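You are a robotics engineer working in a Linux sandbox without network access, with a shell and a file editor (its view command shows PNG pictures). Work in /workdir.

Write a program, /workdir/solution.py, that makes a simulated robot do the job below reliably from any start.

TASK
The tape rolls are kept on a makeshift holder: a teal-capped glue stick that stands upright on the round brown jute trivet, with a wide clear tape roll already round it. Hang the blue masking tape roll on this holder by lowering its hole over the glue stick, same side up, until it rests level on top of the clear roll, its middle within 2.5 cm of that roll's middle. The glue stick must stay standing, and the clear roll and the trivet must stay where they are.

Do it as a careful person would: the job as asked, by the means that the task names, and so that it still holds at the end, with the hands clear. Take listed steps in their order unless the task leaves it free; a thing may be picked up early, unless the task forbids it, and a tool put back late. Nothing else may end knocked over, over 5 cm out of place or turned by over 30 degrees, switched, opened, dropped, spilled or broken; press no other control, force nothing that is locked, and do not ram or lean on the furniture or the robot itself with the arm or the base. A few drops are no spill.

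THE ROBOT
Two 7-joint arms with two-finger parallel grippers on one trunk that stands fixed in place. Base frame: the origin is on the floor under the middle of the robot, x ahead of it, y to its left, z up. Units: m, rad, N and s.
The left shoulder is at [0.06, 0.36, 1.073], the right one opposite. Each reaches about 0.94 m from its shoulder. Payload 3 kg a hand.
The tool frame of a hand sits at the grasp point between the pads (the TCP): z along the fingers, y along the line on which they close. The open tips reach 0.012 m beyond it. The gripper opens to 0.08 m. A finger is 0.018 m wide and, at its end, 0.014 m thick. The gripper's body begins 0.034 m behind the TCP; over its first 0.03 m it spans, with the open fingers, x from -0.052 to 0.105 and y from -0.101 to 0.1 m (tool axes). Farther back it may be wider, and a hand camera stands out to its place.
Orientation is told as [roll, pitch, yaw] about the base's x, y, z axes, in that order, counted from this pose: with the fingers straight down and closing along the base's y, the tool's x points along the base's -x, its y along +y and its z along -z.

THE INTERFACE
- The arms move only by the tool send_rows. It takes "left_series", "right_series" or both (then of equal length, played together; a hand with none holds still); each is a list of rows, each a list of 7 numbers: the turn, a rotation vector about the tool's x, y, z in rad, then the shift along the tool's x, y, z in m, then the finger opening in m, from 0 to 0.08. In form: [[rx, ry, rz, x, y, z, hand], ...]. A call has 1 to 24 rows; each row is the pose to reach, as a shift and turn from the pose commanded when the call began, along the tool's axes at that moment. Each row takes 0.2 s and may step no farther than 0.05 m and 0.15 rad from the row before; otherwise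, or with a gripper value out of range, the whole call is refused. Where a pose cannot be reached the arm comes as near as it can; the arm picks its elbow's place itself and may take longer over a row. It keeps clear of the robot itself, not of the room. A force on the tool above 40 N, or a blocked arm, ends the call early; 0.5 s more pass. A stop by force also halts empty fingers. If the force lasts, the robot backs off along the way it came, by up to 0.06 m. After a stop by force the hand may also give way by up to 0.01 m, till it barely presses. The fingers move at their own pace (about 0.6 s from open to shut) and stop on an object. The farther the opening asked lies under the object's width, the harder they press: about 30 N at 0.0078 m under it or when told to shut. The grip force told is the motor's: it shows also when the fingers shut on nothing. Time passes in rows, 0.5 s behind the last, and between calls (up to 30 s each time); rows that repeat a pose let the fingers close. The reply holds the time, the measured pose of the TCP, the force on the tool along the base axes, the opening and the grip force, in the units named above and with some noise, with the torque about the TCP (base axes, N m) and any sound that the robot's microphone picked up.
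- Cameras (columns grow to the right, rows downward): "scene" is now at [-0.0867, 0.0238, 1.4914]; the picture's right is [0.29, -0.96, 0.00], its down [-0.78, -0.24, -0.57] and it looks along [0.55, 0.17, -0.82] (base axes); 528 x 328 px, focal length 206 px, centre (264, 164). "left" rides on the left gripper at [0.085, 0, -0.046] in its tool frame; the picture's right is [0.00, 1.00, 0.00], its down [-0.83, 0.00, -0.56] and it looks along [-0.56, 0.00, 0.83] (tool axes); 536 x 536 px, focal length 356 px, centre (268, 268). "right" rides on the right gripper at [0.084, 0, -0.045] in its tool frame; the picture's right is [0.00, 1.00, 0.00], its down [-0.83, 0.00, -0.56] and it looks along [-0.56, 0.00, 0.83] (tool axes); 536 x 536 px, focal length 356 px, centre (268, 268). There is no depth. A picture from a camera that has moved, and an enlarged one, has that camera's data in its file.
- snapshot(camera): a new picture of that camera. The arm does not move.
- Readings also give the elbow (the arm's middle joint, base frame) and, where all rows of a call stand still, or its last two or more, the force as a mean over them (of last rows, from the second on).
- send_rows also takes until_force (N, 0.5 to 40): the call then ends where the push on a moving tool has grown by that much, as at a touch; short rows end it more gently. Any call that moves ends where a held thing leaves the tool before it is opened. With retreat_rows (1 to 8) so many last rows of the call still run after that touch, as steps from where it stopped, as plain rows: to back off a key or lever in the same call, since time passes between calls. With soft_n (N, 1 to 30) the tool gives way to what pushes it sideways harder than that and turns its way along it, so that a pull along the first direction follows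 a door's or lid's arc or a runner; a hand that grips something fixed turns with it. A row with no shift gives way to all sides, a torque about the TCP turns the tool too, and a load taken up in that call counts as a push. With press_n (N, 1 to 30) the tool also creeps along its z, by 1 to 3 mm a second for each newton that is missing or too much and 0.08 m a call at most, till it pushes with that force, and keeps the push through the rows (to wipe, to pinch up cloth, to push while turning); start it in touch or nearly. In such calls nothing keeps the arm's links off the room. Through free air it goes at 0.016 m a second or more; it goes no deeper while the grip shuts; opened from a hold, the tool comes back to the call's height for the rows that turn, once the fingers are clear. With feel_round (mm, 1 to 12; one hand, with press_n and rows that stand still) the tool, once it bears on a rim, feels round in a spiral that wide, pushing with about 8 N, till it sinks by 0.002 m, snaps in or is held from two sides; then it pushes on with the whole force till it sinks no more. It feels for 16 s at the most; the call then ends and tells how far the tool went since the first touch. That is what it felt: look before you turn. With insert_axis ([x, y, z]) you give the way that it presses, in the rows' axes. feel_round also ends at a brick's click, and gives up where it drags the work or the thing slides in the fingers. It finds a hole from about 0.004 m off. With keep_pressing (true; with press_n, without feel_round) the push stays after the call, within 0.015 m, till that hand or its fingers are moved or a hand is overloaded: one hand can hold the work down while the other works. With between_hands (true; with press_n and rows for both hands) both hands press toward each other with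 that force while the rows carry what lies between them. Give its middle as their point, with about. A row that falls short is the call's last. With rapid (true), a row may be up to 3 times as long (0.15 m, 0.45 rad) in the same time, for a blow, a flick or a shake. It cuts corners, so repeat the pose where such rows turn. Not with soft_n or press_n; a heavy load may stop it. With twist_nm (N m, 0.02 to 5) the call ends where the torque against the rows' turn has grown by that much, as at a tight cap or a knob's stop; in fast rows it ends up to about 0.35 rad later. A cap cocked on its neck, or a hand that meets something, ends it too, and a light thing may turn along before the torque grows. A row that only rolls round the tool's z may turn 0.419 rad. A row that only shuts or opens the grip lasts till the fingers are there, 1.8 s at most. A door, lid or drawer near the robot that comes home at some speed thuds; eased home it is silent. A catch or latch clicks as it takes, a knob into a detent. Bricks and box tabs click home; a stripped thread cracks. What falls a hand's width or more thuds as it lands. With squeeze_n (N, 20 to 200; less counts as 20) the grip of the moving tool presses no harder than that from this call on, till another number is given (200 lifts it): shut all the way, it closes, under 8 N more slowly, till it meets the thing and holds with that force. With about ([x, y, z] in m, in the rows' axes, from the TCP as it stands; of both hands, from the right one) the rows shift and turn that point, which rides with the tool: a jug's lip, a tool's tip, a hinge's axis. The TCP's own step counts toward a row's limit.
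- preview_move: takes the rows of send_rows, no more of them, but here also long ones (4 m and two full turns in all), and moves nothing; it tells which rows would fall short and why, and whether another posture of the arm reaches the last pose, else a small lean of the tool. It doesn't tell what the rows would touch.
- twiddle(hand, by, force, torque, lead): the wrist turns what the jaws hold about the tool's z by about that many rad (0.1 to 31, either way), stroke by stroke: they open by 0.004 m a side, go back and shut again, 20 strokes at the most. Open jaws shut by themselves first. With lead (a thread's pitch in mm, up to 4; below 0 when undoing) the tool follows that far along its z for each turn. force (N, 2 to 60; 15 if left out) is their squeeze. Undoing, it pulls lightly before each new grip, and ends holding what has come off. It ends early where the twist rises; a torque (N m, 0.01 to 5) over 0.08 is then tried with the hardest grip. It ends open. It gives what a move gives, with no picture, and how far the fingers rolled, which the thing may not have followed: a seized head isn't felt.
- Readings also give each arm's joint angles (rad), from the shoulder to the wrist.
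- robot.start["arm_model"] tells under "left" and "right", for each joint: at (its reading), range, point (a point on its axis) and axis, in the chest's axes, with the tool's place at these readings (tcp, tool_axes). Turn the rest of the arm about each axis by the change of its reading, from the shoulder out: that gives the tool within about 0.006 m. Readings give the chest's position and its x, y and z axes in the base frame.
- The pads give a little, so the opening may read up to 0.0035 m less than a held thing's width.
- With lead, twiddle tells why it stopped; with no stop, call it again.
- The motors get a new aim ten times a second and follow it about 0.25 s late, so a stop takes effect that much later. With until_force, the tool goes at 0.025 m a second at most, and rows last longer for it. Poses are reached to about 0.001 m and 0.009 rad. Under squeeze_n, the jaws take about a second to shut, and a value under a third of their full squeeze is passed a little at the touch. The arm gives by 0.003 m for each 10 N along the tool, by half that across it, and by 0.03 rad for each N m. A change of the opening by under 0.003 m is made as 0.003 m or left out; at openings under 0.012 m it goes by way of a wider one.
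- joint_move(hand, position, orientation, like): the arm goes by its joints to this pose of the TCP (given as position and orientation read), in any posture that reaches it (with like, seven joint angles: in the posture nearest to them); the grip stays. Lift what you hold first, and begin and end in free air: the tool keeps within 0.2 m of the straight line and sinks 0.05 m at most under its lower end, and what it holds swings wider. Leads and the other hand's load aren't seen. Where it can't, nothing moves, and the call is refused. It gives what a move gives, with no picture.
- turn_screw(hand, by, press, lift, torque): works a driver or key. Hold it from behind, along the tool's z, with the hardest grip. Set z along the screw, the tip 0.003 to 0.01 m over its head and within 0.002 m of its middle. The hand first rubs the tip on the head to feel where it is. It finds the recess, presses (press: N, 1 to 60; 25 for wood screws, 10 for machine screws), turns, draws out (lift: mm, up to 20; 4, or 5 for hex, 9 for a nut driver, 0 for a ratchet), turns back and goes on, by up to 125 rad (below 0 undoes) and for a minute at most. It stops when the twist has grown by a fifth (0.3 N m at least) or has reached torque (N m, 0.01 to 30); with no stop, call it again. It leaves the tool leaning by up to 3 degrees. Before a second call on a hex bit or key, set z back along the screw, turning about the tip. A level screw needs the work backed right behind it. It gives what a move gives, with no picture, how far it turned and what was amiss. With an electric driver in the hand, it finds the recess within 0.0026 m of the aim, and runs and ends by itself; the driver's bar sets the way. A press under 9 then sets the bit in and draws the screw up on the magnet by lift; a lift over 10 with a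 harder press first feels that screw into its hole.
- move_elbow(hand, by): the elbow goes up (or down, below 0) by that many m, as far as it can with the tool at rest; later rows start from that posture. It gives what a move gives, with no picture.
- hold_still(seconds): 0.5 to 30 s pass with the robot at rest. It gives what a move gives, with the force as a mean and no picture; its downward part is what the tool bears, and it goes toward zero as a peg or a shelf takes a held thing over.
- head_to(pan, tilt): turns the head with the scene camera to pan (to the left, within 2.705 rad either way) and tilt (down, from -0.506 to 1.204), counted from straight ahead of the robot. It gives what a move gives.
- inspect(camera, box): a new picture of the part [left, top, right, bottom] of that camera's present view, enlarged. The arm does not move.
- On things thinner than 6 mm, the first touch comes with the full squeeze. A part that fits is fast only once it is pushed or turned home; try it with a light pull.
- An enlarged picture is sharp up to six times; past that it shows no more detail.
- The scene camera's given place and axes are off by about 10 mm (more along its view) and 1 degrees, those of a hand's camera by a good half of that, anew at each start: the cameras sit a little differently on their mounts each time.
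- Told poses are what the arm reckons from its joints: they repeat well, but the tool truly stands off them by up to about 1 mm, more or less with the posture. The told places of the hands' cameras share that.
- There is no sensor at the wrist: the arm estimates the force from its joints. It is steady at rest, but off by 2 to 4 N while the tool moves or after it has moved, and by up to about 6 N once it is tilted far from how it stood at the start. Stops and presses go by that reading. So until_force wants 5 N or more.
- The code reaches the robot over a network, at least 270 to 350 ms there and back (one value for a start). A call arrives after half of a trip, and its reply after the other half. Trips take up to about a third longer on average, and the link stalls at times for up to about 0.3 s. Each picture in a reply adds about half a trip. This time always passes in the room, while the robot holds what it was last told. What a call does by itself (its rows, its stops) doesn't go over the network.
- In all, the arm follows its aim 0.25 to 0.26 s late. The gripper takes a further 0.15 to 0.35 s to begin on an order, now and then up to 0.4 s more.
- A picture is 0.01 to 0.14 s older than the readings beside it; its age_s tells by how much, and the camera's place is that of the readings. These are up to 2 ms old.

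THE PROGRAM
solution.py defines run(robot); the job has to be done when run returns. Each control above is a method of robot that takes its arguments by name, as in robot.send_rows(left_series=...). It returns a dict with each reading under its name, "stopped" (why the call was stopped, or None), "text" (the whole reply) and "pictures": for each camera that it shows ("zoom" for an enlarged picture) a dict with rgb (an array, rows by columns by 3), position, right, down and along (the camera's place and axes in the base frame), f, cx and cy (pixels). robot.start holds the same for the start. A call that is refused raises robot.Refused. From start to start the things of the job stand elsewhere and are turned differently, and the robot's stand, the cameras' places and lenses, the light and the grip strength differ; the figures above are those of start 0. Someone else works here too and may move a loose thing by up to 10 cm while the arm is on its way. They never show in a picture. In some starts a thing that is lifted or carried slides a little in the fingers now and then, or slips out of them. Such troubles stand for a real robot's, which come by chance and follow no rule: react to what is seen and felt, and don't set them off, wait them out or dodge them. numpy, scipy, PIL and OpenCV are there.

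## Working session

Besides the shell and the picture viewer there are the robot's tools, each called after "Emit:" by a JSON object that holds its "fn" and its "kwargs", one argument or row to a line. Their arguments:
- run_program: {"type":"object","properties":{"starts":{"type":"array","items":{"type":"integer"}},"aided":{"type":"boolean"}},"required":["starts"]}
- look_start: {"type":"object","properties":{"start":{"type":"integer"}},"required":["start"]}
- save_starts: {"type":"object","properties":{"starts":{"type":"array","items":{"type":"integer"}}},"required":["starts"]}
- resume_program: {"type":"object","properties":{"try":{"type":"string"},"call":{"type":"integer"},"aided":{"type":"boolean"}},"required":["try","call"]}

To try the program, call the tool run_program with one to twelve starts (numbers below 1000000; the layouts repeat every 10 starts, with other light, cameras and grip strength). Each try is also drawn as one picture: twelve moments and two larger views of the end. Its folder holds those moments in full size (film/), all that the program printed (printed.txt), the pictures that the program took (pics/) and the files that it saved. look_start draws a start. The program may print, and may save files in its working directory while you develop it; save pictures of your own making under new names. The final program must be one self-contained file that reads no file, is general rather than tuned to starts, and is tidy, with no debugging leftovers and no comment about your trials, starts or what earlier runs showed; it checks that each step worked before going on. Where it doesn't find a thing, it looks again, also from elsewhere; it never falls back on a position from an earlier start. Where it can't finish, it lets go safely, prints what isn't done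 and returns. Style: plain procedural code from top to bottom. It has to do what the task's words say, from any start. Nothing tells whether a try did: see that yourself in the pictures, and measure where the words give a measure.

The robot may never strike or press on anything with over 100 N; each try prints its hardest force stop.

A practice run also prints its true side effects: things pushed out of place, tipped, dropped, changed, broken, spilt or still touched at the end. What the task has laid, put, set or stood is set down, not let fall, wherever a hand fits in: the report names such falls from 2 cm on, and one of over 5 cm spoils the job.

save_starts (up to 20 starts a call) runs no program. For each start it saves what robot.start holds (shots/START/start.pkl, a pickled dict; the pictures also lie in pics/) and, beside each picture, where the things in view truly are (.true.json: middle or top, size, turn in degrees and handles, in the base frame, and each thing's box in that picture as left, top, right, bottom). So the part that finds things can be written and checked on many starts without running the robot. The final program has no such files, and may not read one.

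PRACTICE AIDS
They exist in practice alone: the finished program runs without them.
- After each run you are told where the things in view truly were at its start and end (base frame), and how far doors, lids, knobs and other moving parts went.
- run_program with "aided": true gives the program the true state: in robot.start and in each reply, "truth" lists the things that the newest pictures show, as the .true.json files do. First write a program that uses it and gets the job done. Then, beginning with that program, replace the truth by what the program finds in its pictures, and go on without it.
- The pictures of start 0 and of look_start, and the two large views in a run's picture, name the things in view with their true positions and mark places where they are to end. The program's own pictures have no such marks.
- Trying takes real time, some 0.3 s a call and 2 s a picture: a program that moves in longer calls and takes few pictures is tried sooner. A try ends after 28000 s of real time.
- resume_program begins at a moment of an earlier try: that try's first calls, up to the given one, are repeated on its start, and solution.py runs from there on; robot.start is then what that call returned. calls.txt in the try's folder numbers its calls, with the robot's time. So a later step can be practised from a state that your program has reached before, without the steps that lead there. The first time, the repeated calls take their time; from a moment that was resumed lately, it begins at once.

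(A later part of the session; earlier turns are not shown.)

```bash
cd /workdir; cat dev/src.py
```

```text
"""Hangs the blue masking tape roll over the glue stick, on top of the clear roll.

The right hand pinches the roll's wall with leaning fingers, so that the gripper's body stays clear of the stick.
Its camera does all the measuring, by fitting the known shapes of the things to their outlines.
A roll is a pair: the middle of its top face and its normal. Lengths are in metres.
"""
from itertools import product

import cv2
import numpy as np
from scipy.ndimage import map_coordinates
from scipy.optimize import least_squares
from scipy.spatial.transform import Rotation

UP = np.array([0.0, 0.0, 1.0])

# The things. Tops and edges are heights over the table.
ROLL_RADIUS, ROLL_CORE, ROLL_BORE, ROLL_HEIGHT = 0.056, 0.0412, 0.038, 0.025
CAP_RADIUS, CAP_HEIGHT, STICK_TOP = 0.0123, 0.036, 0.104
CLEAR_RADIUS, CLEAR_BORE, CLEAR_TOP = 0.042, 0.0372, 0.053
TRIVET_RADIUS, TRIVET_EDGE = 0.0663, 0.003
MAT_UNDERSIDE, MAT_TOP = 0.07, 0.08     # a turf mat juts out from a shelf at the back of the table

# The robot. The hand's boxes are middles and half sizes, the pad's corners are (x, z), all in the tool frame.
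SHOULDER = np.array([0.06, -0.36, 1.073])
FINGERS_DOWN = np.diag([-1.0, 1.0, -1.0])
HAND_BOXES = [((0, 0, -0.046), (0.018, 0.102, 0.012)), ((0, 0, -0.088), (0.03, 0.102, 0.03)),
              ((-0.041, 0, -0.06), (0.012, 0.018, 0.018)), ((0.087, 0, -0.058), (0.018, 0.024, 0.024)),
              ((0, 0, -0.184), (0.066, 0.066, 0.066))]
PAD_CORNERS, PAD_MIDDLE, PAD_THICKNESS = [(0.0088, -0.0057), (0.0088, 0.0078), (0.0055, 0.012)], 0.003, 0.0092
LEFT_PARKING = np.array([0.48, 0.42, 1.08])
LOOK_OUTS = np.array([[0.64, -0.06, 1.02], [0.64, -0.26, 1.04], [0.62, 0.12, 1.04],
                      [0.52, -0.06, 1.04], [0.72, -0.1, 1.1]])

# The job.
ATTEMPTS = 20
WIDE_OPENING, NARROW_OPENING = 0.04, 0.027
GRIP_DEPTH = 0.007                      # of the pads' middle under the roll's top face
SIDESTEP = 0.009                        # of the roll from the clear roll's middle, to leave room for the inner finger
TRAVEL_HEIGHT = 0.15                    # of the TCP over the table, at which a held roll clears the stick
BEFORE_MAT = 0.1                        # how far in front of the mat the TCP stays to go straight up or down
OVER_STICK, OVER_SEAT = 0.077, 0.014    # heights of the roll over its seat at which it is lined up


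# ---------------------------------------------------------------- geometry

def unit(vectors):
    return vectors / np.linalg.norm(vectors, axis=-1, keepdims=True)


def tilt(normal):
    return np.degrees(np.arccos(min(normal[2], 1.0)))


def apart(a, b):
    """Level distance."""
    return np.linalg.norm((a - b)[..., :2], axis=-1)


def circle(centre, radius, count):
    turn = np.linspace(0, 2 * np.pi, count, endpoint=False)
    return centre + radius * np.c_[np.cos(turn), np.sin(turn), np.zeros(count)]


def grid(step, *spans):
    return np.stack(np.meshgrid(*(np.arange(-span, span + 1e-6, step) for span in spans)), -1).reshape(-1, 3)


def axes_of(angles):
    return Rotation.from_euler("xyz", angles).as_matrix() @ FINGERS_DOWN


def angles_of(axes):
    """Roll, pitch and yaw, with the yaw inside the range through which the right wrist turns."""
    roll, pitch, yaw = Rotation.from_matrix(axes @ FINGERS_DOWN).as_euler("xyz")
    return np.array([roll, pitch, (yaw + 1.75) % (2 * np.pi) - 1.75])


def leaning_axes(place, normal=UP, turn=0.0):
    """Tool axes with the fingers at 45 degrees to the normal, pointing away from the shoulder. Their y points right."""
    ahead = Rotation.from_rotvec((turn - 0.14) * UP).apply((place - SHOULDER) * [1, 1, 0])
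    right = unit(np.cross(ahead, normal))
    ahead = np.cross(normal, right)
    return np.column_stack([unit(ahead + normal), right, unit(ahead - normal)])


def hand_points(opening):
    """Points that outline the hand, in the tool frame."""
    along = np.linspace(-0.034, 0.012, 24)
    widths = np.interp(along, [-0.023, 0.0078, 0.012], [0.0105, 0.0088, 0.0055])
    backs = opening / 2 + np.interp(along, [-0.023, 0.012], [0.026, 0.0145])
    fingers = [np.c_[x * widths, y * backs, along] for x in (-1, 0, 1) for y in (-1, 1)]
    return np.vstack(fingers + [middle + grid(0.006, *half) for middle, half in HAND_BOXES])


def gap(points, top, radius):
    """The least distance of the points from an upright cylinder."""
    return np.hypot(np.maximum(apart(points, top) - radius, 0), np.maximum(points[:, 2] - top[2], 0)).min()


def gap_to_mat(points, front, table):
    """The least distance of the points from the mat, whose front edge is that far ahead."""
    height = points[:, 2] - table
    return np.hypot(np.maximum(front - points[:, 0], 0), height - np.clip(height, MAT_UNDERSIDE, MAT_TOP)).min()


# ---------------------------------------------------------------- pictures

def make_view(picture, mount, tool):
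    """A white-balanced picture with its camera. The mount is the camera's shift and turn from its given place."""
    rgb = picture["rgb"].astype(np.float32)
    some = rgb[::4, ::4].reshape(-1, 3)
    pale = some[(some.min(1) > np.maximum(90, 0.7 * some.max(1))) & (some.max(1) < 250)]
    white = np.median(pale, axis=0) if len(pale) > 200 else np.ones(3, np.float32)
    return {"rgb": cv2.GaussianBlur(rgb * white.mean() / white, (0, 0), 0.8), "mount": mount, "tool": tool,
            "origin": np.array(picture["position"], float),
            "axes": np.column_stack([picture["right"], picture["down"], picture["along"]]),
            "f": picture["f"], "centre": np.array([picture["cx"], picture["cy"]]) - 0.5}


def camera_pose(view):
    return (view["origin"] + view["axes"] @ view["mount"][:3],
            view["axes"] @ Rotation.from_rotvec(view["mount"][3:]).as_matrix())


def project(view, points):
    origin, axes = camera_pose(view)
    local = (points - origin) @ axes
    return view["centre"] + view["f"] * local[..., :2] / np.maximum(local[..., 2:], 1e-3)


def rays(view, pixels):
    origin, axes = camera_pose(view)
    return origin, np.c_[(pixels - view["centre"]) / view["f"], np.ones(len(pixels))] @ axes.T


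def sharpest(view, pixels, normals, reach, rising=False):
    """Moves each pixel along its normal to the strongest edge; also gives the edge's strength."""
    steps = np.arange(-reach, reach + 0.01, 0.25)
    spots = pixels[:, None] + steps[:, None] * normals[:, None]
    colours = np.stack([map_coordinates(channel, [spots[..., 1], spots[..., 0]], order=1, cval=np.nan)
                        for channel in view["rgb"].transpose(2, 0, 1)], axis=-1)
    change, steps = np.nan_to_num(colours[:, 4:] - colours[:, :-4]), steps[2:-2]
    strength = np.maximum(change.mean(-1), 0) if rising else np.linalg.norm(change, axis=-1)
    peak = strength.max(1, keepdims=True)
    near = np.abs(steps - steps[strength.argmax(1), None]) <= 1.5
    weight = np.maximum(strength - 0.7 * peak, 0) * near + 1e-9
    return pixels + normals * (weight @ steps / weight.sum(1))[:, None], peak[:, 0]


def outlines(view, colour):
    """The edge pixels of the largest blue or teal patches."""
    red, green, blue = np.log(view["rgb"] + 12).transpose(2, 0, 1)
    if colour == "blue":
        mask = (blue - red > 0.33) & (blue - green > 0.2)
    else:
        mask = (green - red > 0.25) & (blue - green > -0.25) & (blue - green < 0.1)
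    mask = cv2.morphologyEx(mask.astype(np.uint8), cv2.MORPH_OPEN, np.ones((3, 3), np.uint8))
    _, labels, stats, _ = cv2.connectedComponentsWithStats(cv2.dilate(mask, np.ones((7, 7), np.uint8)))
    dy, dx = np.gradient(cv2.GaussianBlur(mask.astype(np.float32), (0, 0), 1.5))
    found = []
    for label in 1 + np.argsort(-stats[1:, cv2.CC_STAT_AREA])[:4]:
        patch = mask * (labels == label)
        if patch.sum() < 120:
            continue
        edge = np.vstack(cv2.findContours(patch, cv2.RETR_LIST, cv2.CHAIN_APPROX_NONE)[0])[:, 0]
        edge = edge[(edge > 4).all(1) & (edge < np.array(mask.shape[::-1]) - 5).all(1)]
        edge = edge[::1 + len(edge) // 300]
        if len(edge) >= 30:
            normals = -unit(np.c_[dx[edge[:, 1], edge[:, 0]], dy[edge[:, 1], edge[:, 0]]] + 1e-9)
            found.append(sharpest(view, edge + 0.5 * normals, normals, 3)[0])
    return found


def best_shift(view, points, normals, shifts):
    """The shift of a dark thing's edge points at which the picture brightens most along their normals."""
    pixels = project(view, points + shifts[:, None])
    inner, outer = (map_coordinates(view["rgb"].mean(-1), (pixels + side * normals).T[::-1], order=1, cval=np.nan)
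                    for side in (-2, 2))
    return shifts[np.nan_to_num(np.clip(outer - inner, -20, 40)).sum(0).argmax()]


def circle_edge(view, centre, radius):
    """The edge pixels of a level circle, darker inside, that lies near the centre given."""
    ring = circle(centre, radius, 120)
    pixels = project(view, ring)
    normals = unit(np.roll(pixels, -1, 0) - np.roll(pixels, 1, 0))[:, ::-1] * [-1, 1]
    ring = ring + best_shift(view, ring, normals, grid(0.001, 0.015, 0.015, 0))
    pixels, strength = sharpest(view, project(view, ring), normals, 4, rising=True)
    return pixels[strength > 10]


# ---------------------------------------------------------------- fitting shapes

def fit(misses, start, scales, spread=np.inf):
    """Makes the pixel misses small, heeding ever fewer outliers. The spread holds each value near zero."""
    for scale in scales:
        def errors(x):
            miss = misses(x)
            return np.r_[np.sign(miss) * np.sqrt(np.log1p((miss / scale) ** 2)), x / spread]
        start = least_squares(errors, start, x_scale=0.01, max_nfev=40, ftol=1e-5).x
    return start


def cylinder_miss(view, pixels, top, radius, height=0.0, normal=UP):
    """How far, in pixels, each pixel lies outside the outline of a cylinder."""
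    origin, ray = rays(view, pixels)
    sink = np.minimum(ray @ normal, -1e-3)
    flat = ray - np.outer(ray @ normal, normal)
    above = (origin - top) @ normal
    aside = origin - top - above * normal
    depth = np.clip(-(flat @ aside) / ((flat ** 2).sum(1) + 1e-12), -above / sink, -(above + height) / sink)
    spoke = aside + depth[:, None] * flat
    slant = np.hypot(sink, (unit(spoke) * ray).sum(1))
    return (np.linalg.norm(spoke, axis=1) - radius) * -sink / slant * view["f"] / np.maximum(depth, 0.02)


def cap_miss(view, pixels, top):
    return cylinder_miss(view, pixels, top, CAP_RADIUS, CAP_HEIGHT)


def roll_miss(view, pixels, top, slope=(0.0, 0.0)):
    normal = unit(np.r_[slope, 1.0])
    outer = cylinder_miss(view, pixels, top, ROLL_RADIUS, ROLL_HEIGHT, normal)
    inner = cylinder_miss(view, pixels, top, ROLL_CORE, 0.0, normal)
    return np.where(np.abs(outer) < np.abs(inner), outer, inner)


def place_by_size(view, pixels, size):
    middle, radius = cv2.minEnclosingCircle(pixels.astype(np.float32))
    origin, ray = rays(view, np.array([middle]))
    return origin + ray[0] * view["f"] * size / (2 * radius)


def pad_outline(view, opening):
    """Points on the outlines of the finger pads, and the outlines' normals in the picture."""
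    position, axes = view["tool"]
    points, normals = [], []
    for side in (-1, 1):
        corners = position + np.array([(sign * x, side * (opening / 2 + y), z) for x, z in PAD_CORNERS
                                       for sign in (-1, 1) for y in (0, PAD_THICKNESS)]) @ axes.T
        hull = corners[cv2.convexHull(project(view, corners).astype(np.float32), returnPoints=False)[:, 0]]
        for a, b in zip(hull, np.roll(hull, -1, 0)):
            edge = project(view, b) - project(view, a)
            count = int(np.linalg.norm(edge) / 3)
            points += [a + (k + 0.5) / count * (b - a) for k in range(count)]
            normals += [unit(edge)[::-1] * [1, -1]] * count
    return np.array(points), np.array(normals)


def see_mount(view, opening):
    """How the camera sits on the hand, told by where the finger pads appear; None if they are not seen well."""
    points, normals = pad_outline(view, opening)
    shifts = (grid(0.001, 0.013, 0.013, 0.013) * [1, 1, 2]) @ view["axes"].T
    mount = np.r_[-best_shift(view, points[::3], normals[::3], shifts) @ view["axes"], 0, 0, 0]
    for reach in (6, 3):
        points, normals = pad_outline(dict(view, mount=mount), opening)
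        pixels, strength = sharpest(view, project(dict(view, mount=mount), points), normals, reach, rising=True)

        def misses(x):
            return ((project(dict(view, mount=x), points) - pixels) * normals).sum(1)[strength > 8]
        mount = fit(misses, mount, (2, 0.7), np.array([1, 1, 1, 0.001, 0.001, 0.006]))
    return mount if np.sum(np.abs(misses(mount)) < 1) > 0.4 * len(points) else None


def see_roll(view, guess=None):
    """The blue roll, or None."""
    patches, spread = outlines(view, "blue"), np.array([np.inf, np.inf, np.inf, 0.2, 0.2])
    for pixels in patches:
        for top in ([] if guess is None else [guess]) + [place_by_size(view, pixels, 2.1 * ROLL_RADIUS)]:
            top = fit(lambda x: roll_miss(view, pixels, x), top, (10, 3))
            pose = fit(lambda x: roll_miss(view, pixels, x[:3], x[3:]), np.r_[top, 0, 0], (3, 0.7), spread)
            fitting = np.abs(roll_miss(view, pixels, pose[:3], pose[3:])) < 1.5
            if fitting.sum() > 60 and fitting.mean() > 0.5 and pose[2] < view["origin"][2] - 0.04:
                pose = fit(lambda x: roll_miss(view, np.vstack(patches), x[:3], x[3:]), pose, (0.7,), spread)
                return pose[:3], unit(np.r_[pose[3:], 1.0])
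    return None


def see_holder(view):
    """The table's height and the middles of the cap's top, the clear roll's rim and the trivet's edge, or None."""
    heights = {"cap": STICK_TOP, "rim": CLEAR_TOP, "trivet": TRIVET_EDGE}

    def holder_at(x):
        return dict({name: np.r_[xy, x[6] + heights[name]] for name, xy in zip(heights, x[:6].reshape(3, 2))},
                    table=x[6])

    def misses(x):
        holder = holder_at(x)
        return [cap_miss(view, cap, holder["cap"]), cylinder_miss(view, rim, holder["rim"], CLEAR_BORE),
                cylinder_miss(view, trivet, holder["trivet"], TRIVET_RADIUS)]

    for cap in outlines(view, "teal"):
        top = fit(lambda x: cap_miss(view, cap, x), place_by_size(view, cap, CAP_HEIGHT), (5, 0.7))
        if np.mean(np.abs(cap_miss(view, cap, top)) < 1.5) < 0.5:
            continue
        places = np.r_[top[:2], top[:2], top[:2], top[2] - STICK_TOP]
        for _ in range(2):
            rim = circle_edge(view, holder_at(places)["rim"], CLEAR_BORE)
            trivet = circle_edge(view, holder_at(places)["trivet"], TRIVET_RADIUS)
            places = fit(lambda x: np.concatenate(misses(x)), places, (3, 0.7))
        if min(np.sum(np.abs(miss) < 1) for miss in misses(places)) >= 40:
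            return holder_at(places)
    return None


def see_mat(view, place, table):
    """How far ahead the turf mat begins behind a place; infinitely far if it is not in the picture."""
    red, green, blue = np.log(cv2.blur(view["rgb"], (5, 5)) + 12).transpose(2, 0, 1)
    mask = ((green - red > 0.12) & (green - blue > 0.3)).astype(np.uint8)
    origin, ray = rays(view, np.argwhere(cv2.morphologyEx(mask, cv2.MORPH_OPEN, np.ones((11, 11))))[:, ::-1])
    points = origin + ray * (table + MAT_UNDERSIDE - origin[2]) / ray[:, 2:]
    return points[np.abs(points[:, 1] - place[1]) < 0.16, 0].min(initial=np.inf)


def cap_in_place(view, holder):
    """Whether the stick is seen standing where the holder has it. Takes a slight shift over into the holder."""
    for cap in outlines(view, "teal"):
        top = holder["cap"] + np.r_[fit(lambda x: cap_miss(view, cap, holder["cap"] + np.r_[x, 0]),
                                        np.zeros(2), (5, 0.7)), 0]
        if apart(top, holder["cap"]) < 0.01 and np.mean(np.abs(cap_miss(view, cap, top)) < 1.5) > 0.35:
            holder["cap"] = top
            return True
    return False


# ---------------------------------------------------------------- the arm

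def hand_pose(arm, hand="right"):
    return np.array(arm["now"][hand + "_position"], float), axes_of(arm["now"][hand + "_orientation"])


def rows_to(arm, position, axes, step=0.035, hand="right"):
    here, frame = hand_pose(arm, hand)
    first, last = angles_of(frame), angles_of(axes)
    count = int(max(np.linalg.norm(position - here) / step, np.abs(last - first).sum() / 0.14)) + 1
    return [np.r_[Rotation.from_matrix(frame.T @ axes_of(first + share * (last - first))).as_rotvec(),
                  share * (position - here) @ frame, arm["opening"]].tolist()
            for share in np.arange(1, count + 1) / count]


def move(arm, position, axes, step=0.035, hand="right", **stops):
    """Moves a hand along a straight line and tells whether it got there."""
    for _ in range(4):
        rows = rows_to(arm, position, axes, step, hand)
        arm["now"] = arm["robot"].send_rows(**{hand + "_series": rows[:24]}, **stops)
        if arm["now"]["stopped"] or len(rows) <= 24:
            break
    return not arm["now"]["stopped"] and np.linalg.norm(hand_pose(arm, hand)[0] - position) < 0.006


def in_reach(arm, position, axes):
    return "fall short" not in arm["robot"].preview_move(right_series=rows_to(arm, position, axes)[-1:])["text"]


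def overhead(arm, position):
    """The point at travel height to and from which a place is reached: right above it, but in front of the mat."""
    return np.array([min(position[0], arm["mat"] - BEFORE_MAT), position[1], arm["travel height"]])


def rise(arm):
    """Goes up to travel height. A held roll is first drawn out low from under the mat."""
    position, axes = hand_pose(arm)
    goal = overhead(arm, position)
    if goal[2] - position[2] < 0.004:
        return True
    if holding(arm) and position[0] - goal[0] > 0.01:
        if not move(arm, np.r_[goal[:2], position[2] + 0.015], axes, step=0.015):
            return False
    return move(arm, goal, axes, step=0.02)


def grip(arm, opening):
    arm["opening"] = opening
    arm["now"] = arm["robot"].send_rows(right_series=[[0, 0, 0, 0, 0, 0, opening]] * 2)


def let_go(arm):
    grip(arm, min(arm["now"]["right_gripper_width"] + 0.008, 0.08))


def holding(arm):
    return arm["opening"] == 0 and arm["now"]["right_gripper_width"] > 0.01


def look(arm):
    return make_view(arm["robot"].snapshot(camera="right")["pictures"]["right"], arm["mount"], hand_pose(arm))


def look_from(arm, position, axes):
    if not any(rise(arm) for _ in range(2)):
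        raise RuntimeError("the hand cannot rise")
    move(arm, position, axes)
    return look(arm)


def look_at(arm, place, behind, aside, above):
    axes = leaning_axes(place)
    right = axes[:, 1]
    return look_from(arm, place - behind * np.cross(UP, right) + aside * right + above * UP, axes)


# ---------------------------------------------------------------- finding the things

def measure_holder(arm, cap):
    """Measures the holder from close by, or gives None. There the pads show against the table and tell the mount."""
    for aside in (0.02, 0.07, -0.03):
        view = look_at(arm, cap, 0.13, aside, 0.07)
        if not arm["mount"].any():
            view["mount"] = see_mount(view, arm["now"]["right_gripper_width"])
        holder = None if view["mount"] is None else see_holder(view)
        if holder:
            arm["mount"], arm["travel height"] = view["mount"], holder["table"] + TRAVEL_HEIGHT
            return holder
    return None


def find_holder(arm, known):
    """Makes sure that the holder stands where it was last seen; otherwise searches the table for it."""
    if known and any(cap_in_place(look_at(arm, known["cap"], 0.13, aside, 0.07), known) for aside in (0.02, 0.07)):
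        return known
    for position in LOOK_OUTS:
        rough = see_holder(look_from(arm, position, leaning_axes(position)))
        holder = measure_holder(arm, rough["cap"]) if rough else None
        if holder:
            return holder
    raise RuntimeError("the glue stick is not seen standing in the clear roll on the trivet")


def measure_roll(arm, holder, top):
    """Measures the blue roll from close by, following it if it lies off the place given, or gives None."""
    for _ in range(4):
        if not 0.01 < top[2] - holder["table"] < 0.13:
            break
        view = look_at(arm, top, 0.08, 0.015, 0.13)
        arm["mat"] = see_mat(view, top, holder["table"])
        roll = see_roll(view, top)
        if roll is None or np.linalg.norm(roll[0] - top) < 0.02:
            return roll
        top = roll[0]
    return None


def find_roll(arm, holder, near):
    """Looks for the blue roll near the place given, if any, and then all over the table."""
    roll = None if near is None else measure_roll(arm, holder, near)
    if roll:
        return roll
    for position in LOOK_OUTS:
        rough = see_roll(look_from(arm, position, leaning_axes(position)))
        roll = measure_roll(arm, holder, rough[0]) if rough else None
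        if roll:
            return roll
    raise RuntimeError("the blue roll is not to be found")


def see_held(arm, view):
    """The roll as it is seen in the fingers, or None. Notes its place in the tool frame."""
    position, axes = view["tool"]
    expected = position + axes @ arm["held"][0]
    roll = see_roll(view, expected) if holding(arm) else None
    if roll is None or np.linalg.norm(roll[0] - expected) > 0.03:
        return None
    arm["held"] = (roll[0] - position) @ axes, roll[1] @ axes
    return roll


# ---------------------------------------------------------------- the steps of the job

def room_for_hand(arm, holder, position, axes, opening):
    """How near the hand comes to table, mat and holder on its way down to a pose."""
    way = np.linspace(position, overhead(arm, position), 20)
    points = (way[:, None] + hand_points(opening) @ axes.T).reshape(-1, 3)
    return min(points[:, 2].min() - holder["table"], gap_to_mat(points, arm["mat"], holder["table"]),
               gap(points, holder["cap"], CAP_RADIUS), gap(points, holder["rim"], CLEAR_RADIUS),
               gap(points, holder["trivet"], TRIVET_RADIUS))


def choose_grasp(arm, roll, holder):
    """Position, axes and opening for a pinch of the roll's wall that is in reach and has room, or None."""
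    top, normal = roll
    for opening, margin in ((WIDE_OPENING, 0.005), (NARROW_OPENING, 0.002)):
        for turn, side in product((0.0, -0.4, 0.4, -0.8, 0.7, -1.2), (1, -1)):
            axes = leaning_axes(top, normal, turn)
            position = top - GRIP_DEPTH * normal + axes @ [0, side * (ROLL_RADIUS + ROLL_BORE) / 2, -PAD_MIDDLE]
            if room_for_hand(arm, holder, position, axes, opening) > margin and in_reach(arm, position, axes):
                return position, axes, opening
    return None


def draw_nearer(arm, roll, holder):
    """Drags a roll that lies too far back for a grasp toward the robot, with the fingertips on its near side."""
    top, axes = roll[0], leaning_axes(roll[0])
    back = 0.05 * np.cross(axes[:, 1], UP)
    touch = top + back + 0.012 * UP
    arm["opening"] = 0.012
    if not (off_holder(top, holder) and off_holder(top + back, holder) and in_reach(arm, touch, axes)
            and room_for_hand(arm, holder, touch, axes, arm["opening"]) > 0.002):
        raise RuntimeError("the hand cannot get at the blue roll")
    if move(arm, overhead(arm, touch), axes) and move(arm, touch + 0.01 * UP, axes):
        move(arm, touch - 0.005 * UP, axes, step=0.003, until_force=5)
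        move(arm, hand_pose(arm)[0] + back - 0.002 * UP, axes, step=0.012)


def pick_up(arm, roll, grasp):
    """Takes the roll by its wall and lifts it. False if it has moved meanwhile or does not stay in the fingers."""
    position, axes, arm["opening"] = grasp
    above = overhead(arm, position)
    if not (move(arm, above, axes) and move(arm, position + 0.35 * (above - position), axes)):
        return False
    seen = see_roll(look(arm), roll[0])
    if seen is None or apart(seen[0], roll[0]) > 0.005 or not move(arm, position, axes, step=0.01, until_force=8):
        return False
    grip(arm, 0.0)
    arm["held"] = (roll[0] - position) @ axes, roll[1] @ axes
    return holding(arm) and rise(arm) and see_held(arm, look(arm)) is not None


def level_pose(arm, top):
    """The tool pose that holds the roll level, with the middle of its top face at the point given."""
    axes = leaning_axes(top)
    axes = Rotation.from_rotvec(np.cross(axes @ arm["held"][1], UP)).as_matrix() @ axes
    return top - axes @ arm["held"][0], axes


def choose_seat(arm, holder):
    """The place on the clear roll that leaves most room between the opened hand and the stick; None if too little."""
    outline = hand_points(NARROW_OPENING)
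    seats = circle(holder["rim"] + ROLL_HEIGHT * UP, SIDESTEP, 72)
    poses = [level_pose(arm, seat) for seat in seats]
    room = [gap(position + outline @ axes.T, holder["cap"], CAP_RADIUS) for position, axes in poses]
    return seats[np.argmax(room)] if max(room) > 0.002 else None


def line_up(arm, holder, height):
    """Brings the roll to a height over its seat until it is seen there, level. Gives the seat, or None."""
    seat = choose_seat(arm, holder)
    for _ in range(4):
        if seat is None or not move(arm, *level_pose(arm, seat + height * UP), step=0.025):
            break
        view = look(arm)
        roll = see_held(arm, view)
        if roll is None or (height == OVER_STICK and not cap_in_place(view, holder)):
            break
        seat = choose_seat(arm, holder)
        if seat is not None and np.linalg.norm(roll[0] - seat - height * UP) < 0.003 and tilt(roll[1]) < 3:
            return seat
    return None


def put_on_holder(arm, holder):
    """Lowers the roll over the stick, and lets go only once it is felt and seen to rest on the clear roll."""
    seat = None if line_up(arm, holder, OVER_STICK) is None else line_up(arm, holder, OVER_SEAT)
    if seat is None:
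        return False
    for slack in (0.003, 0.004, 0.005, 0.006):
        move(arm, *level_pose(arm, seat - 2 * slack * UP), step=0.003, until_force=5)
        roll = see_held(arm, look(arm))
        if roll is None:
            break
        if arm["now"]["stopped"] and roll[0][2] - seat[2] < slack and hangs_well(roll, holder):
            let_go(arm)
            return True
    return False


def put_back(arm):
    """Lays the held roll on the table where it lay before."""
    position, axes = level_pose(arm, arm["resting place"])
    if rise(arm) and move(arm, overhead(arm, position), axes) and move(arm, position + 0.02 * UP, axes):
        move(arm, position - 0.015 * UP, axes, step=0.003, until_force=6)
        let_go(arm)


def resting_place(top, holder):
    """The place on the table at a point, or beside it where the holder is too near."""
    away = max(0.16 - apart(top, holder["trivet"]), 0) * unit((top - holder["trivet"])[:2])
    return np.r_[top[:2] + away, holder["table"] + ROLL_HEIGHT]


def off_holder(top, holder):
    return apart(top, holder["trivet"]) > ROLL_RADIUS + TRIVET_RADIUS


def hangs_well(roll, holder):
    top, normal = roll
    seat = holder["rim"] + ROLL_HEIGHT * UP
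    return apart(top, seat) < 0.02 and abs(top[2] - seat[2]) < 0.006 and tilt(normal) < 5


def hang_roll(arm):
    """Looks at holder and roll, and does what is still lacking, until the roll is seen to hang on the holder."""
    if not move(arm, LEFT_PARKING, hand_pose(arm, "left")[1], hand="left"):
        raise RuntimeError("the left hand cannot get out of the way")
    holder = near = None
    for attempt in range(ATTEMPTS + 1):
        holder = find_holder(arm, holder)
        if holding(arm):
            near = arm["resting place"] = resting_place(arm["resting place"], holder)
            put_back(arm)
            continue
        roll = find_roll(arm, holder, near)
        if hangs_well(roll, holder):
            return
        if attempt == ATTEMPTS:
            break
        near = roll[0]
        if off_holder(near, holder) or "resting place" not in arm:
            arm["resting place"] = resting_place(overhead(arm, near), holder)
        grasp = choose_grasp(arm, roll, holder)
        if grasp is None:
            draw_nearer(arm, roll, holder)
        elif pick_up(arm, roll, grasp) and put_on_holder(arm, holder):
            near = holder["rim"] + ROLL_HEIGHT * UP
    raise RuntimeError(f"{ATTEMPTS} attempts have failed")


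def run(robot):
    arm = {"robot": robot, "now": robot.start, "opening": 0.08, "mount": np.zeros(6),
           "travel height": 0.0, "mat": np.inf}
    try:
        hang_roll(arm)
        print("Done: the blue roll rests level on the clear roll, round the standing glue stick.")
    except (RuntimeError, robot.Refused) as reason:
        print(f"Not done: the blue roll is not seen to hang on the holder, for {reason}.")
    if holding(arm):
        put_back(arm)
    if rise(arm):
        move(arm, LOOK_OUTS[0], leaning_axes(LOOK_OUTS[0]))
```

```bash
cd /workdir; cat dev/prelude2.py; cat dev/trace.py; ls runs; cat runs/009_start3/trace.txt | head -80
```

```text
# ---- practice prelude: pushes the roll far back first
_real = run
class _Later:
    def __init__(s, robot, now): s.r = robot; s.start = now; s.Refused = robot.Refused
    def __getattr__(s, k): return getattr(s.r, k)
def run(robot):
    arm = {"robot": robot, "now": robot.start, "opening": 0.08, "mount": np.zeros(6), "travel height": 0.0, "mat": np.inf}
    move(arm, LEFT_PARKING, hand_pose(arm, "left")[1], hand="left")
    holder = find_holder(arm, None); near = None
    far = min(0.98, holder['rim'][0] + 0.175)
    for _ in range(5):
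        roll = find_roll(arm, holder, near); near = roll[0]
        if near[0] > far - 0.006: break
        a = leaning_axes(near); ahead = np.cross(UP, a[:, 1]); arm['opening'] = 0.02
        p = near - 0.09 * ahead - 0.005 * UP
        move(arm, overhead(arm, p), a); move(arm, p, a)
        if apart(see_roll(look(arm), near) [0] if see_roll(look(arm), near) else p, near) > 0.006: continue
        d = min(0.11, far - near[0])
        move(arm, p + ahead * (0.026 + d / ahead[0]), a, step=0.01); near = near + d * ahead
    rise(arm); arm['opening'] = 0.08; move(arm, np.array([.58, -.2, 1.0]), leaning_axes(LOOK_OUTS[0]))
    _T.append(f'======== prelude over, roll at {near}'); print('roll pushed to', near.round(3))
    _real(_Later(robot, arm['now']))


# ---- practice tracing
import pickle as _pk
_T = []; _V = []
def _fmt(x):
    if isinstance(x, np.ndarray): return '' if x.ndim > 1 else str(np.round(x, 4).tolist())
    if isinstance(x, dict): return '' if 'rgb' in x or 'robot' in x else '{' + ' '.join(f'{k}={_fmt(v)}' for k, v in x.items()) + '}'
    if isinstance(x, (tuple, list)): return '(' + ' '.join(_fmt(v) for v in x) + ')'
    if isinstance(x, float): return '%.4f' % x
    return str(x)
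def _wrap(name):
    f = globals()[name]
    def g(*a, **k):
        r = f(*a, **k); extra = ''
        if name in ('move', 'grip'):
            n = a[0]['now']; extra = f" goal {_fmt(a[1])} t={n['time']} at {n['right_position']} w={n['right_gripper_width']} F={n['right_ft_force']} {n['stopped'] or ''}"
        if name == 'look': _V.append(r); extra = f' #{len(_V) - 1}'
        if name == 'cap_in_place': extra = _fmt(a[1]['cap'])
        if name == 'see_held': extra = _fmt(a[0]['held'])
        _T.append(f'{name} -> {_fmt(r)}{extra}')
        return r
    globals()[name] = g
for _n in 'move grip look see_mount see_mat see_roll see_holder cap_in_place see_held choose_grasp draw_nearer choose_seat in_reach pick_up line_up put_on_holder put_back hangs_well'.split(): _wrap(_n)
_run = run
def run(robot):
    try: _run(robot)
    finally:
        open('trace.txt', 'w').write('\n'.join(_T) + '\n')
        _pk.dump([dict(v, rgb=v['rgb'].astype(np.float16)) for v in _V], open('views.pkl', 'wb'))
002_start0
003_start0
004_start1
004_start10
004_start11
004_start12
004_start2
004_start3
004_start4
004_start5
004_start6
004_start7
004_start8
004_start9
005_start0
006_start20
006_start21
006_start22
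007_start1
007_start2
007_start7
007_start8
007_start9
008_start0
008_start4
008_start5
008_start6
009_start1
009_start11
009_start3
move -> True goal [0.48, 0.42, 1.08] t=2.1 at [0.6352, -0.2862, 0.9612] w=0.08 F=[1.0, 1.0, -0.4] 
move -> True goal [0.64, -0.06, 1.02] t=10.2 at [0.6399, -0.0598, 1.0197] w=0.08 F=[-1.0, -0.1, -0.1] 
look ->  #0
see_holder -> {cap=[0.7253, 0.0504, 0.8627] rim=[0.7259, 0.0505, 0.8117] trivet=[0.7259, 0.0502, 0.7617] table=0.7587}
move -> True goal [0.6142, -0.0201, 0.9327] t=12.3 at [0.6147, -0.0202, 0.9343] w=0.08 F=[-0.4, -0.5, -0.8] 
look ->  #1
see_mount -> [0.0035, -0.0031, -0.001, 0.0002, -0.0004, -0.0112]
see_holder -> {cap=[0.7284, 0.0488, 0.8647] rim=[0.7292, 0.0488, 0.8137] trivet=[0.7295, 0.0485, 0.7637] table=0.7607}
move -> True goal [0.64, -0.06, 1.02] t=14.8 at [0.6402, -0.0604, 1.0176] w=0.08 F=[-1.1, 0.6, -1.6] 
look ->  #2
see_roll -> ([0.7682, -0.1599, 0.786] [0.0032, 0.0082, 1.0])
move -> True goal [0.691, -0.1856, 0.916] t=17.1 at [0.6921, -0.1853, 0.9174] w=0.08 F=[0.3, 1.4, -0.1] 
look ->  #3
see_mat -> 0.8869
see_roll -> ([0.7679, -0.1589, 0.7853] [0.006, 0.0091, 0.9999])
move -> True goal [0.6788, -0.1712, 0.9107] t=19.3 at [0.6783, -0.171, 0.9102] w=0.0196 F=[-1.1, 1.0, 0.2] 
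move -> True goal [0.6788, -0.1712, 0.7803] t=20.9 at [0.6789, -0.1707, 0.7806] w=0.0196 F=[0.4, 0.1, -0.2] 
look ->  #4
see_roll -> ([0.7683, -0.158, 0.7854] [0.0059, 0.0081, 0.9999])
look ->  #5
see_roll -> ([0.7684, -0.158, 0.7855] [0.0057, 0.0081, 1.0])
move -> True goal [0.8145, -0.1525, 0.7803] t=25.6 at [0.8144, -0.1535, 0.7806] w=0.0196 F=[-1.3, 0.9, -1.0] 
move -> True goal [0.7869, -0.1535, 0.9107] t=27.8 at [0.7872, -0.154, 0.9093] w=0.0196 F=[-1.5, 0.3, -0.7] 
move -> True goal [0.7993, -0.1683, 0.9153] t=29.0 at [0.7991, -0.1673, 0.9167] w=0.0196 F=[0.4, 0.9, 0.6] 
look ->  #6
see_mat -> 0.8865
see_roll -> ([0.8816, -0.1437, 0.7852] [0.0101, 0.0088, 0.9999])
move -> True goal [0.7865, -0.1542, 0.9107] t=30.7 at [0.7868, -0.1543, 0.9101] w=0.0196 F=[0.7, -0.1, -1.0] 
move -> True goal [0.7923, -0.1542, 0.7802] t=32.5 at [0.7923, -0.1543, 0.7804] w=0.0196 F=[-0.4, 0.2, -0.2] 
look ->  #7
see_roll -> ([0.8818, -0.1426, 0.7854] [0.0057, 0.0081, 1.0])
look ->  #8
see_roll -> ([0.8818, -0.1426, 0.7854] [0.0055, 0.0079, 1.0])
move -> False goal [0.8407, -0.1485, 0.7802] t=35.6 at [0.8252, -0.1408, 0.7752] w=0.0199 F=[-5.9, 0.0, 1.4] stopped in row 5 (right hand): the force on the tool passed its limit at 42 N (the readings are from after the stop); the commanded pose is now the measured one
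move -> True goal [0.7865, -0.1408, 0.9107] t=38.1 at [0.7873, -0.1407, 0.9111] w=0.0196 F=[0.3, 0.4, -0.4] 
move -> True goal [0.8263, -0.165, 0.9152] t=39.4 at [0.8263, -0.1653, 0.9154] w=0.0196 F=[-1.6, 1.0, 0.7] 
look ->  #9
see_mat -> 0.8862
see_roll -> ([0.8913, -0.1302, 0.785] [0.0237, -0.0031, 0.9997])
move -> True goal [0.7862, -0.1418, 0.9107] t=41.3 at [0.7861, -0.1424, 0.91] w=0.0196 F=[0.4, -0.1, 2.5] 
move -> True goal [0.8021, -0.1418, 0.78] t=42.9 at [0.8027, -0.1418, 0.781] w=0.0196 F=[0.7, 0.4, 0.9] 
look ->  #10
see_roll -> ([0.8918, -0.1296, 0.7855] [0.0062, 0.0082, 0.9999])
look ->  #11
see_roll -> ([0.8919, -0.1296, 0.7856] [0.0063, 0.0078, 0.9999])
move -> False goal [0.8407, -0.1368, 0.78] t=45.5 at [0.8275, -0.1295, 0.7757] w=0.0219 F=[-36.0, 2.3, -1.7] 
move -> False goal [0.7862, -0.1295, 0.9107] t=48.1 at [0.7967, -0.1354, 0.9134] w=0.0196 F=[-0.6, 0.6, 0.4] 
move -> True goal [0.8267, -0.1536, 0.915] t=49.3 at [0.8266, -0.1532, 0.9148] w=0.0196 F=[-0.6, 0.4, 0.0] 
look ->  #12
see_mat -> 0.8864
see_roll -> ([0.8927, -0.1224, 0.7847] [0.0284, -0.0032, 0.9996])
move -> True goal [0.7864, -0.1348, 0.9107] t=51.2 at [0.7865, -0.1367, 0.9112] w=0.0196 F=[-0.1, -0.1, 0.9] 
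move -> True goal [0.8036, -0.1348, 0.7797] t=52.9 at [0.8045, -0.1338, 0.7794] w=0.0196 F=[-0.5, 0.2, 0.8] 
look ->  #13
see_roll -> ([0.8931, -0.121, 0.7853] [0.0064, 0.0076, 1.0])
look ->  #14
see_roll -> ([0.8932, -0.1211, 0.7853] [0.0066, 0.0077, 0.9999])
move -> False goal [0.8408, -0.1296, 0.7797] t=55.6 at [0.8291, -0.1224, 0.7767] w=0.0217 F=[-33.1, 4.0, 1.6] 
move -> False goal [0.7864, -0.1224, 0.9107] t=58.2 at [0.7951, -0.1288, 0.9125] w=0.0196 F=[0.9, 0.0, -0.3] 
move -> True goal [0.8269, -0.1465, 0.9147] t=59.4 at [0.8266, -0.1461, 0.9149] w=0.0196 F=[-0.7, 1.1, -0.9] 
look ->  #15
see_mat -> 0.8864
see_roll -> ([0.8925, -0.1216, 0.785] [0.0287, -0.0047, 0.9996])
move -> True goal [0.7864, -0.1341, 0.9107] t=61.3 at [0.787, -0.1349, 0.9108] w=0.0196 F=[0.3, -1.0, 0.0] 
move -> True goal [0.8034, -0.1341, 0.78] t=62.9 at [0.8037, -0.1328, 0.7806] w=0.0196 F=[-0.6, 0.0, 1.3] 
look ->  #16
see_roll -> ([0.8929, -0.1204, 0.7854] [0.0063, 0.0076, 1.0])
look ->  #17
see_roll -> ([0.8928, -0.1204, 0.7854] [0.0064, 0.0073, 1.0])
move -> False goal [0.8408, -0.1288, 0.78] t=65.6 at [0.8293, -0.1219, 0.777] w=0.0216 F=[-31.4, 3.1, 1.1] 
move -> False goal [0.7864, -0.1219, 0.9107] t=68.0 at [0.7956, -0.1276, 0.9119] w=0.0196 F=[1.7, 0.1, -0.6] 
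move -> True goal [0.58, -0.2, 1.0] t=70.4 at [0.5799, -0.2008, 1.0] w=0.08 F=[-0.8, 0.9, 0.2] 
======== prelude over, roll at [ 0.90409825 -0.11999529  0.78495787]
move -> True goal [0.48, 0.42, 1.08] t=71.4 at [0.5799, -0.2006, 1.0] w=0.08 F=[-0.7, 0.8, 0.9] 
move -> True goal [0.64, -0.06, 1.02] t=73.3 at [0.6398, -0.0603, 1.0186] w=0.08 F=[-1.5, -1.1, -1.1] 
look ->  #18
see_holder -> {cap=[0.7254, 0.0503, 0.8627] rim=[0.7259, 0.0504, 0.8117] trivet=[0.7259, 0.0501, 0.7617] table=0.7587}
move -> True goal [0.6143, -0.0201, 0.9327] t=75.4 at [0.6141, -0.0193, 0.9334] w=0.08 F=[0.4, -0.2, -0.1] 
look ->  #19
see_mount -> [0.0027, -0.0036, 0.0001, 0.0002, -0.0005, -0.0107]
```

```bash
cd /workdir; sed -n '80,200p' runs/009_start3/trace.txt; ls runs/009_start3
```

```text
see_mount -> [0.0027, -0.0036, 0.0001, 0.0002, -0.0005, -0.0107]
see_holder -> {cap=[0.7287, 0.0499, 0.8636] rim=[0.7295, 0.0499, 0.8126] trivet=[0.7297, 0.0496, 0.7626] table=0.7596}
move -> True goal [0.64, -0.06, 1.02] t=78.7 at [0.6401, -0.0596, 1.0196] w=0.08 F=[-0.6, -1.0, -0.3] 
look ->  #20
see_roll -> ([0.8941, -0.1175, 0.7848] [0.003, 0.0063, 1.0])
move -> True goal [0.817, -0.1437, 0.9148] t=81.7 at [0.8174, -0.1443, 0.9146] w=0.08 F=[-1.1, 0.1, -0.2] 
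look ->  #21
see_mat -> 0.8874
see_roll -> ([0.8938, -0.1171, 0.7835] [0.0303, -0.0078, 0.9995])
hangs_well -> False
in_reach -> True
choose_grasp -> ([0.8848, -0.0708, 0.7792]  0.0400)
move -> True goal [0.7874, -0.0708, 0.9096] t=84.2 at [0.7874, -0.0708, 0.9103] w=0.0399 F=[-0.6, -0.6, 0.2] 
move -> True goal [0.8507, -0.0708, 0.8249] t=85.8 at [0.8502, -0.0704, 0.8251] w=0.0399 F=[-1.4, -0.5, -0.1] 
look ->  #22
see_roll -> ([0.8943, -0.1163, 0.7854] [0.0103, 0.0008, 0.9999])
move -> True goal [0.8848, -0.0708, 0.7792] t=90.2 at [0.8846, -0.0718, 0.7789] w=0.0399 F=[0.4, 0.6, 1.4] 
grip -> None goal 0.0000 t=91.8 at [0.8845, -0.0717, 0.7789] w=0.0181 F=[-0.2, 0.2, 1.3] 
move -> True goal [0.7874, -0.0717, 0.7939] t=94.0 at [0.7873, -0.072, 0.7942] w=0.0181 F=[1.6, 0.3, -1.7] 
move -> True goal [0.7874, -0.0717, 0.9096] t=96.0 at [0.788, -0.0714, 0.9089] w=0.0181 F=[0.2, 0.8, -1.8] 
look ->  #23
see_roll -> ([0.7972, -0.1153, 0.9154] [0.0024, -0.0081, 1.0])
see_held -> ([0.7972, -0.1153, 0.9154] [0.0024, -0.0081, 1.0])([0.0068, 0.0447, -0.0031] [0.6869, -0.0003, -0.7267])
pick_up -> True
choose_seat -> [0.7226, 0.0557, 0.8376]
move -> True goal [0.7018, 0.0954, 0.9077] t=99.1 at [0.7026, 0.096, 0.9072] w=0.0181 F=[0.4, 0.2, -1.5] 
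look ->  #24
see_roll -> ([0.7233, 0.0564, 0.9147] [0.0036, 0.0042, 1.0])
see_held -> ([0.7233, 0.0564, 0.9147] [0.0036, 0.0042, 1.0])([0.0073, 0.0446, -0.0033] [0.6882, 0.0005, -0.7256])
cap_in_place -> True[0.7296, 0.0504, 0.8636]
choose_seat -> [0.7226, 0.0557, 0.8376]
line_up -> [0.7226, 0.0557, 0.8376]
choose_seat -> [0.7226, 0.0557, 0.8376]
move -> True goal [0.7016, 0.0952, 0.8442] t=101.2 at [0.7014, 0.0956, 0.8453] w=0.0181 F=[-0.9, -1.2, -1.3] 
look ->  #25
see_roll -> ([0.7227, 0.0554, 0.852] [-0.0011, 0.0008, 1.0])
see_held -> ([0.7227, 0.0554, 0.852] [-0.0011, 0.0008, 1.0])([0.0068, 0.0455, -0.0028] [0.6906, 0.0003, -0.7233])
choose_seat -> [0.7226, 0.0557, 0.8376]
line_up -> [0.7226, 0.0557, 0.8376]
move -> False goal [0.7013, 0.096, 0.8249] t=104.0 at [0.7012, 0.0959, 0.8315] w=0.0181 F=[-0.2, 0.0, 0.5] stopped in row 7 (right hand): the force on the tool changed by as much as was asked; the commanded pose now lies on the row's line, as far along as the tool got
look ->  #26
see_roll -> ([0.7224, 0.056, 0.8385] [-0.0001, 0.0, 1.0])
see_held -> ([0.7224, 0.056, 0.8385] [-0.0001, 0.0, 1.0])([0.007, 0.0451, -0.0029] [0.6896, 0.0014, -0.7242])
hangs_well -> True
grip -> None goal 0.0261 t=106.2 at [0.7013, 0.0959, 0.8316] w=0.0262 F=[0.2, 0.0, 0.4] 
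put_on_holder -> True
move -> True goal [0.7013, 0.0959, 0.9096] t=107.8 at [0.701, 0.0951, 0.9098] w=0.0262 F=[0.2, 1.2, -1.1] 
move -> True goal [0.6183, -0.0198, 0.9336] t=110.4 at [0.6188, -0.0178, 0.9328] w=0.0262 F=[0.2, -0.4, -0.2] 
look ->  #27
cap_in_place -> True[0.7288, 0.0498, 0.8636]
move -> True goal [0.6621, 0.0043, 0.9676] t=112.9 at [0.6621, 0.0026, 0.9681] w=0.0262 F=[-0.4, -0.1, -0.9] 
look ->  #28
see_mat -> 0.8916
see_roll -> ([0.7223, 0.0549, 0.837] [0.0058, 0.0066, 1.0])
hangs_well -> True
move -> True goal [0.64, -0.06, 1.02] t=115.6 at [0.6395, -0.0589, 1.0199] w=0.0262 F=[-0.7, 0.3, 0.5] 
calls.txt
film
film.png
pics
printed.txt
solution.py
trace.txt
views.pkl
```

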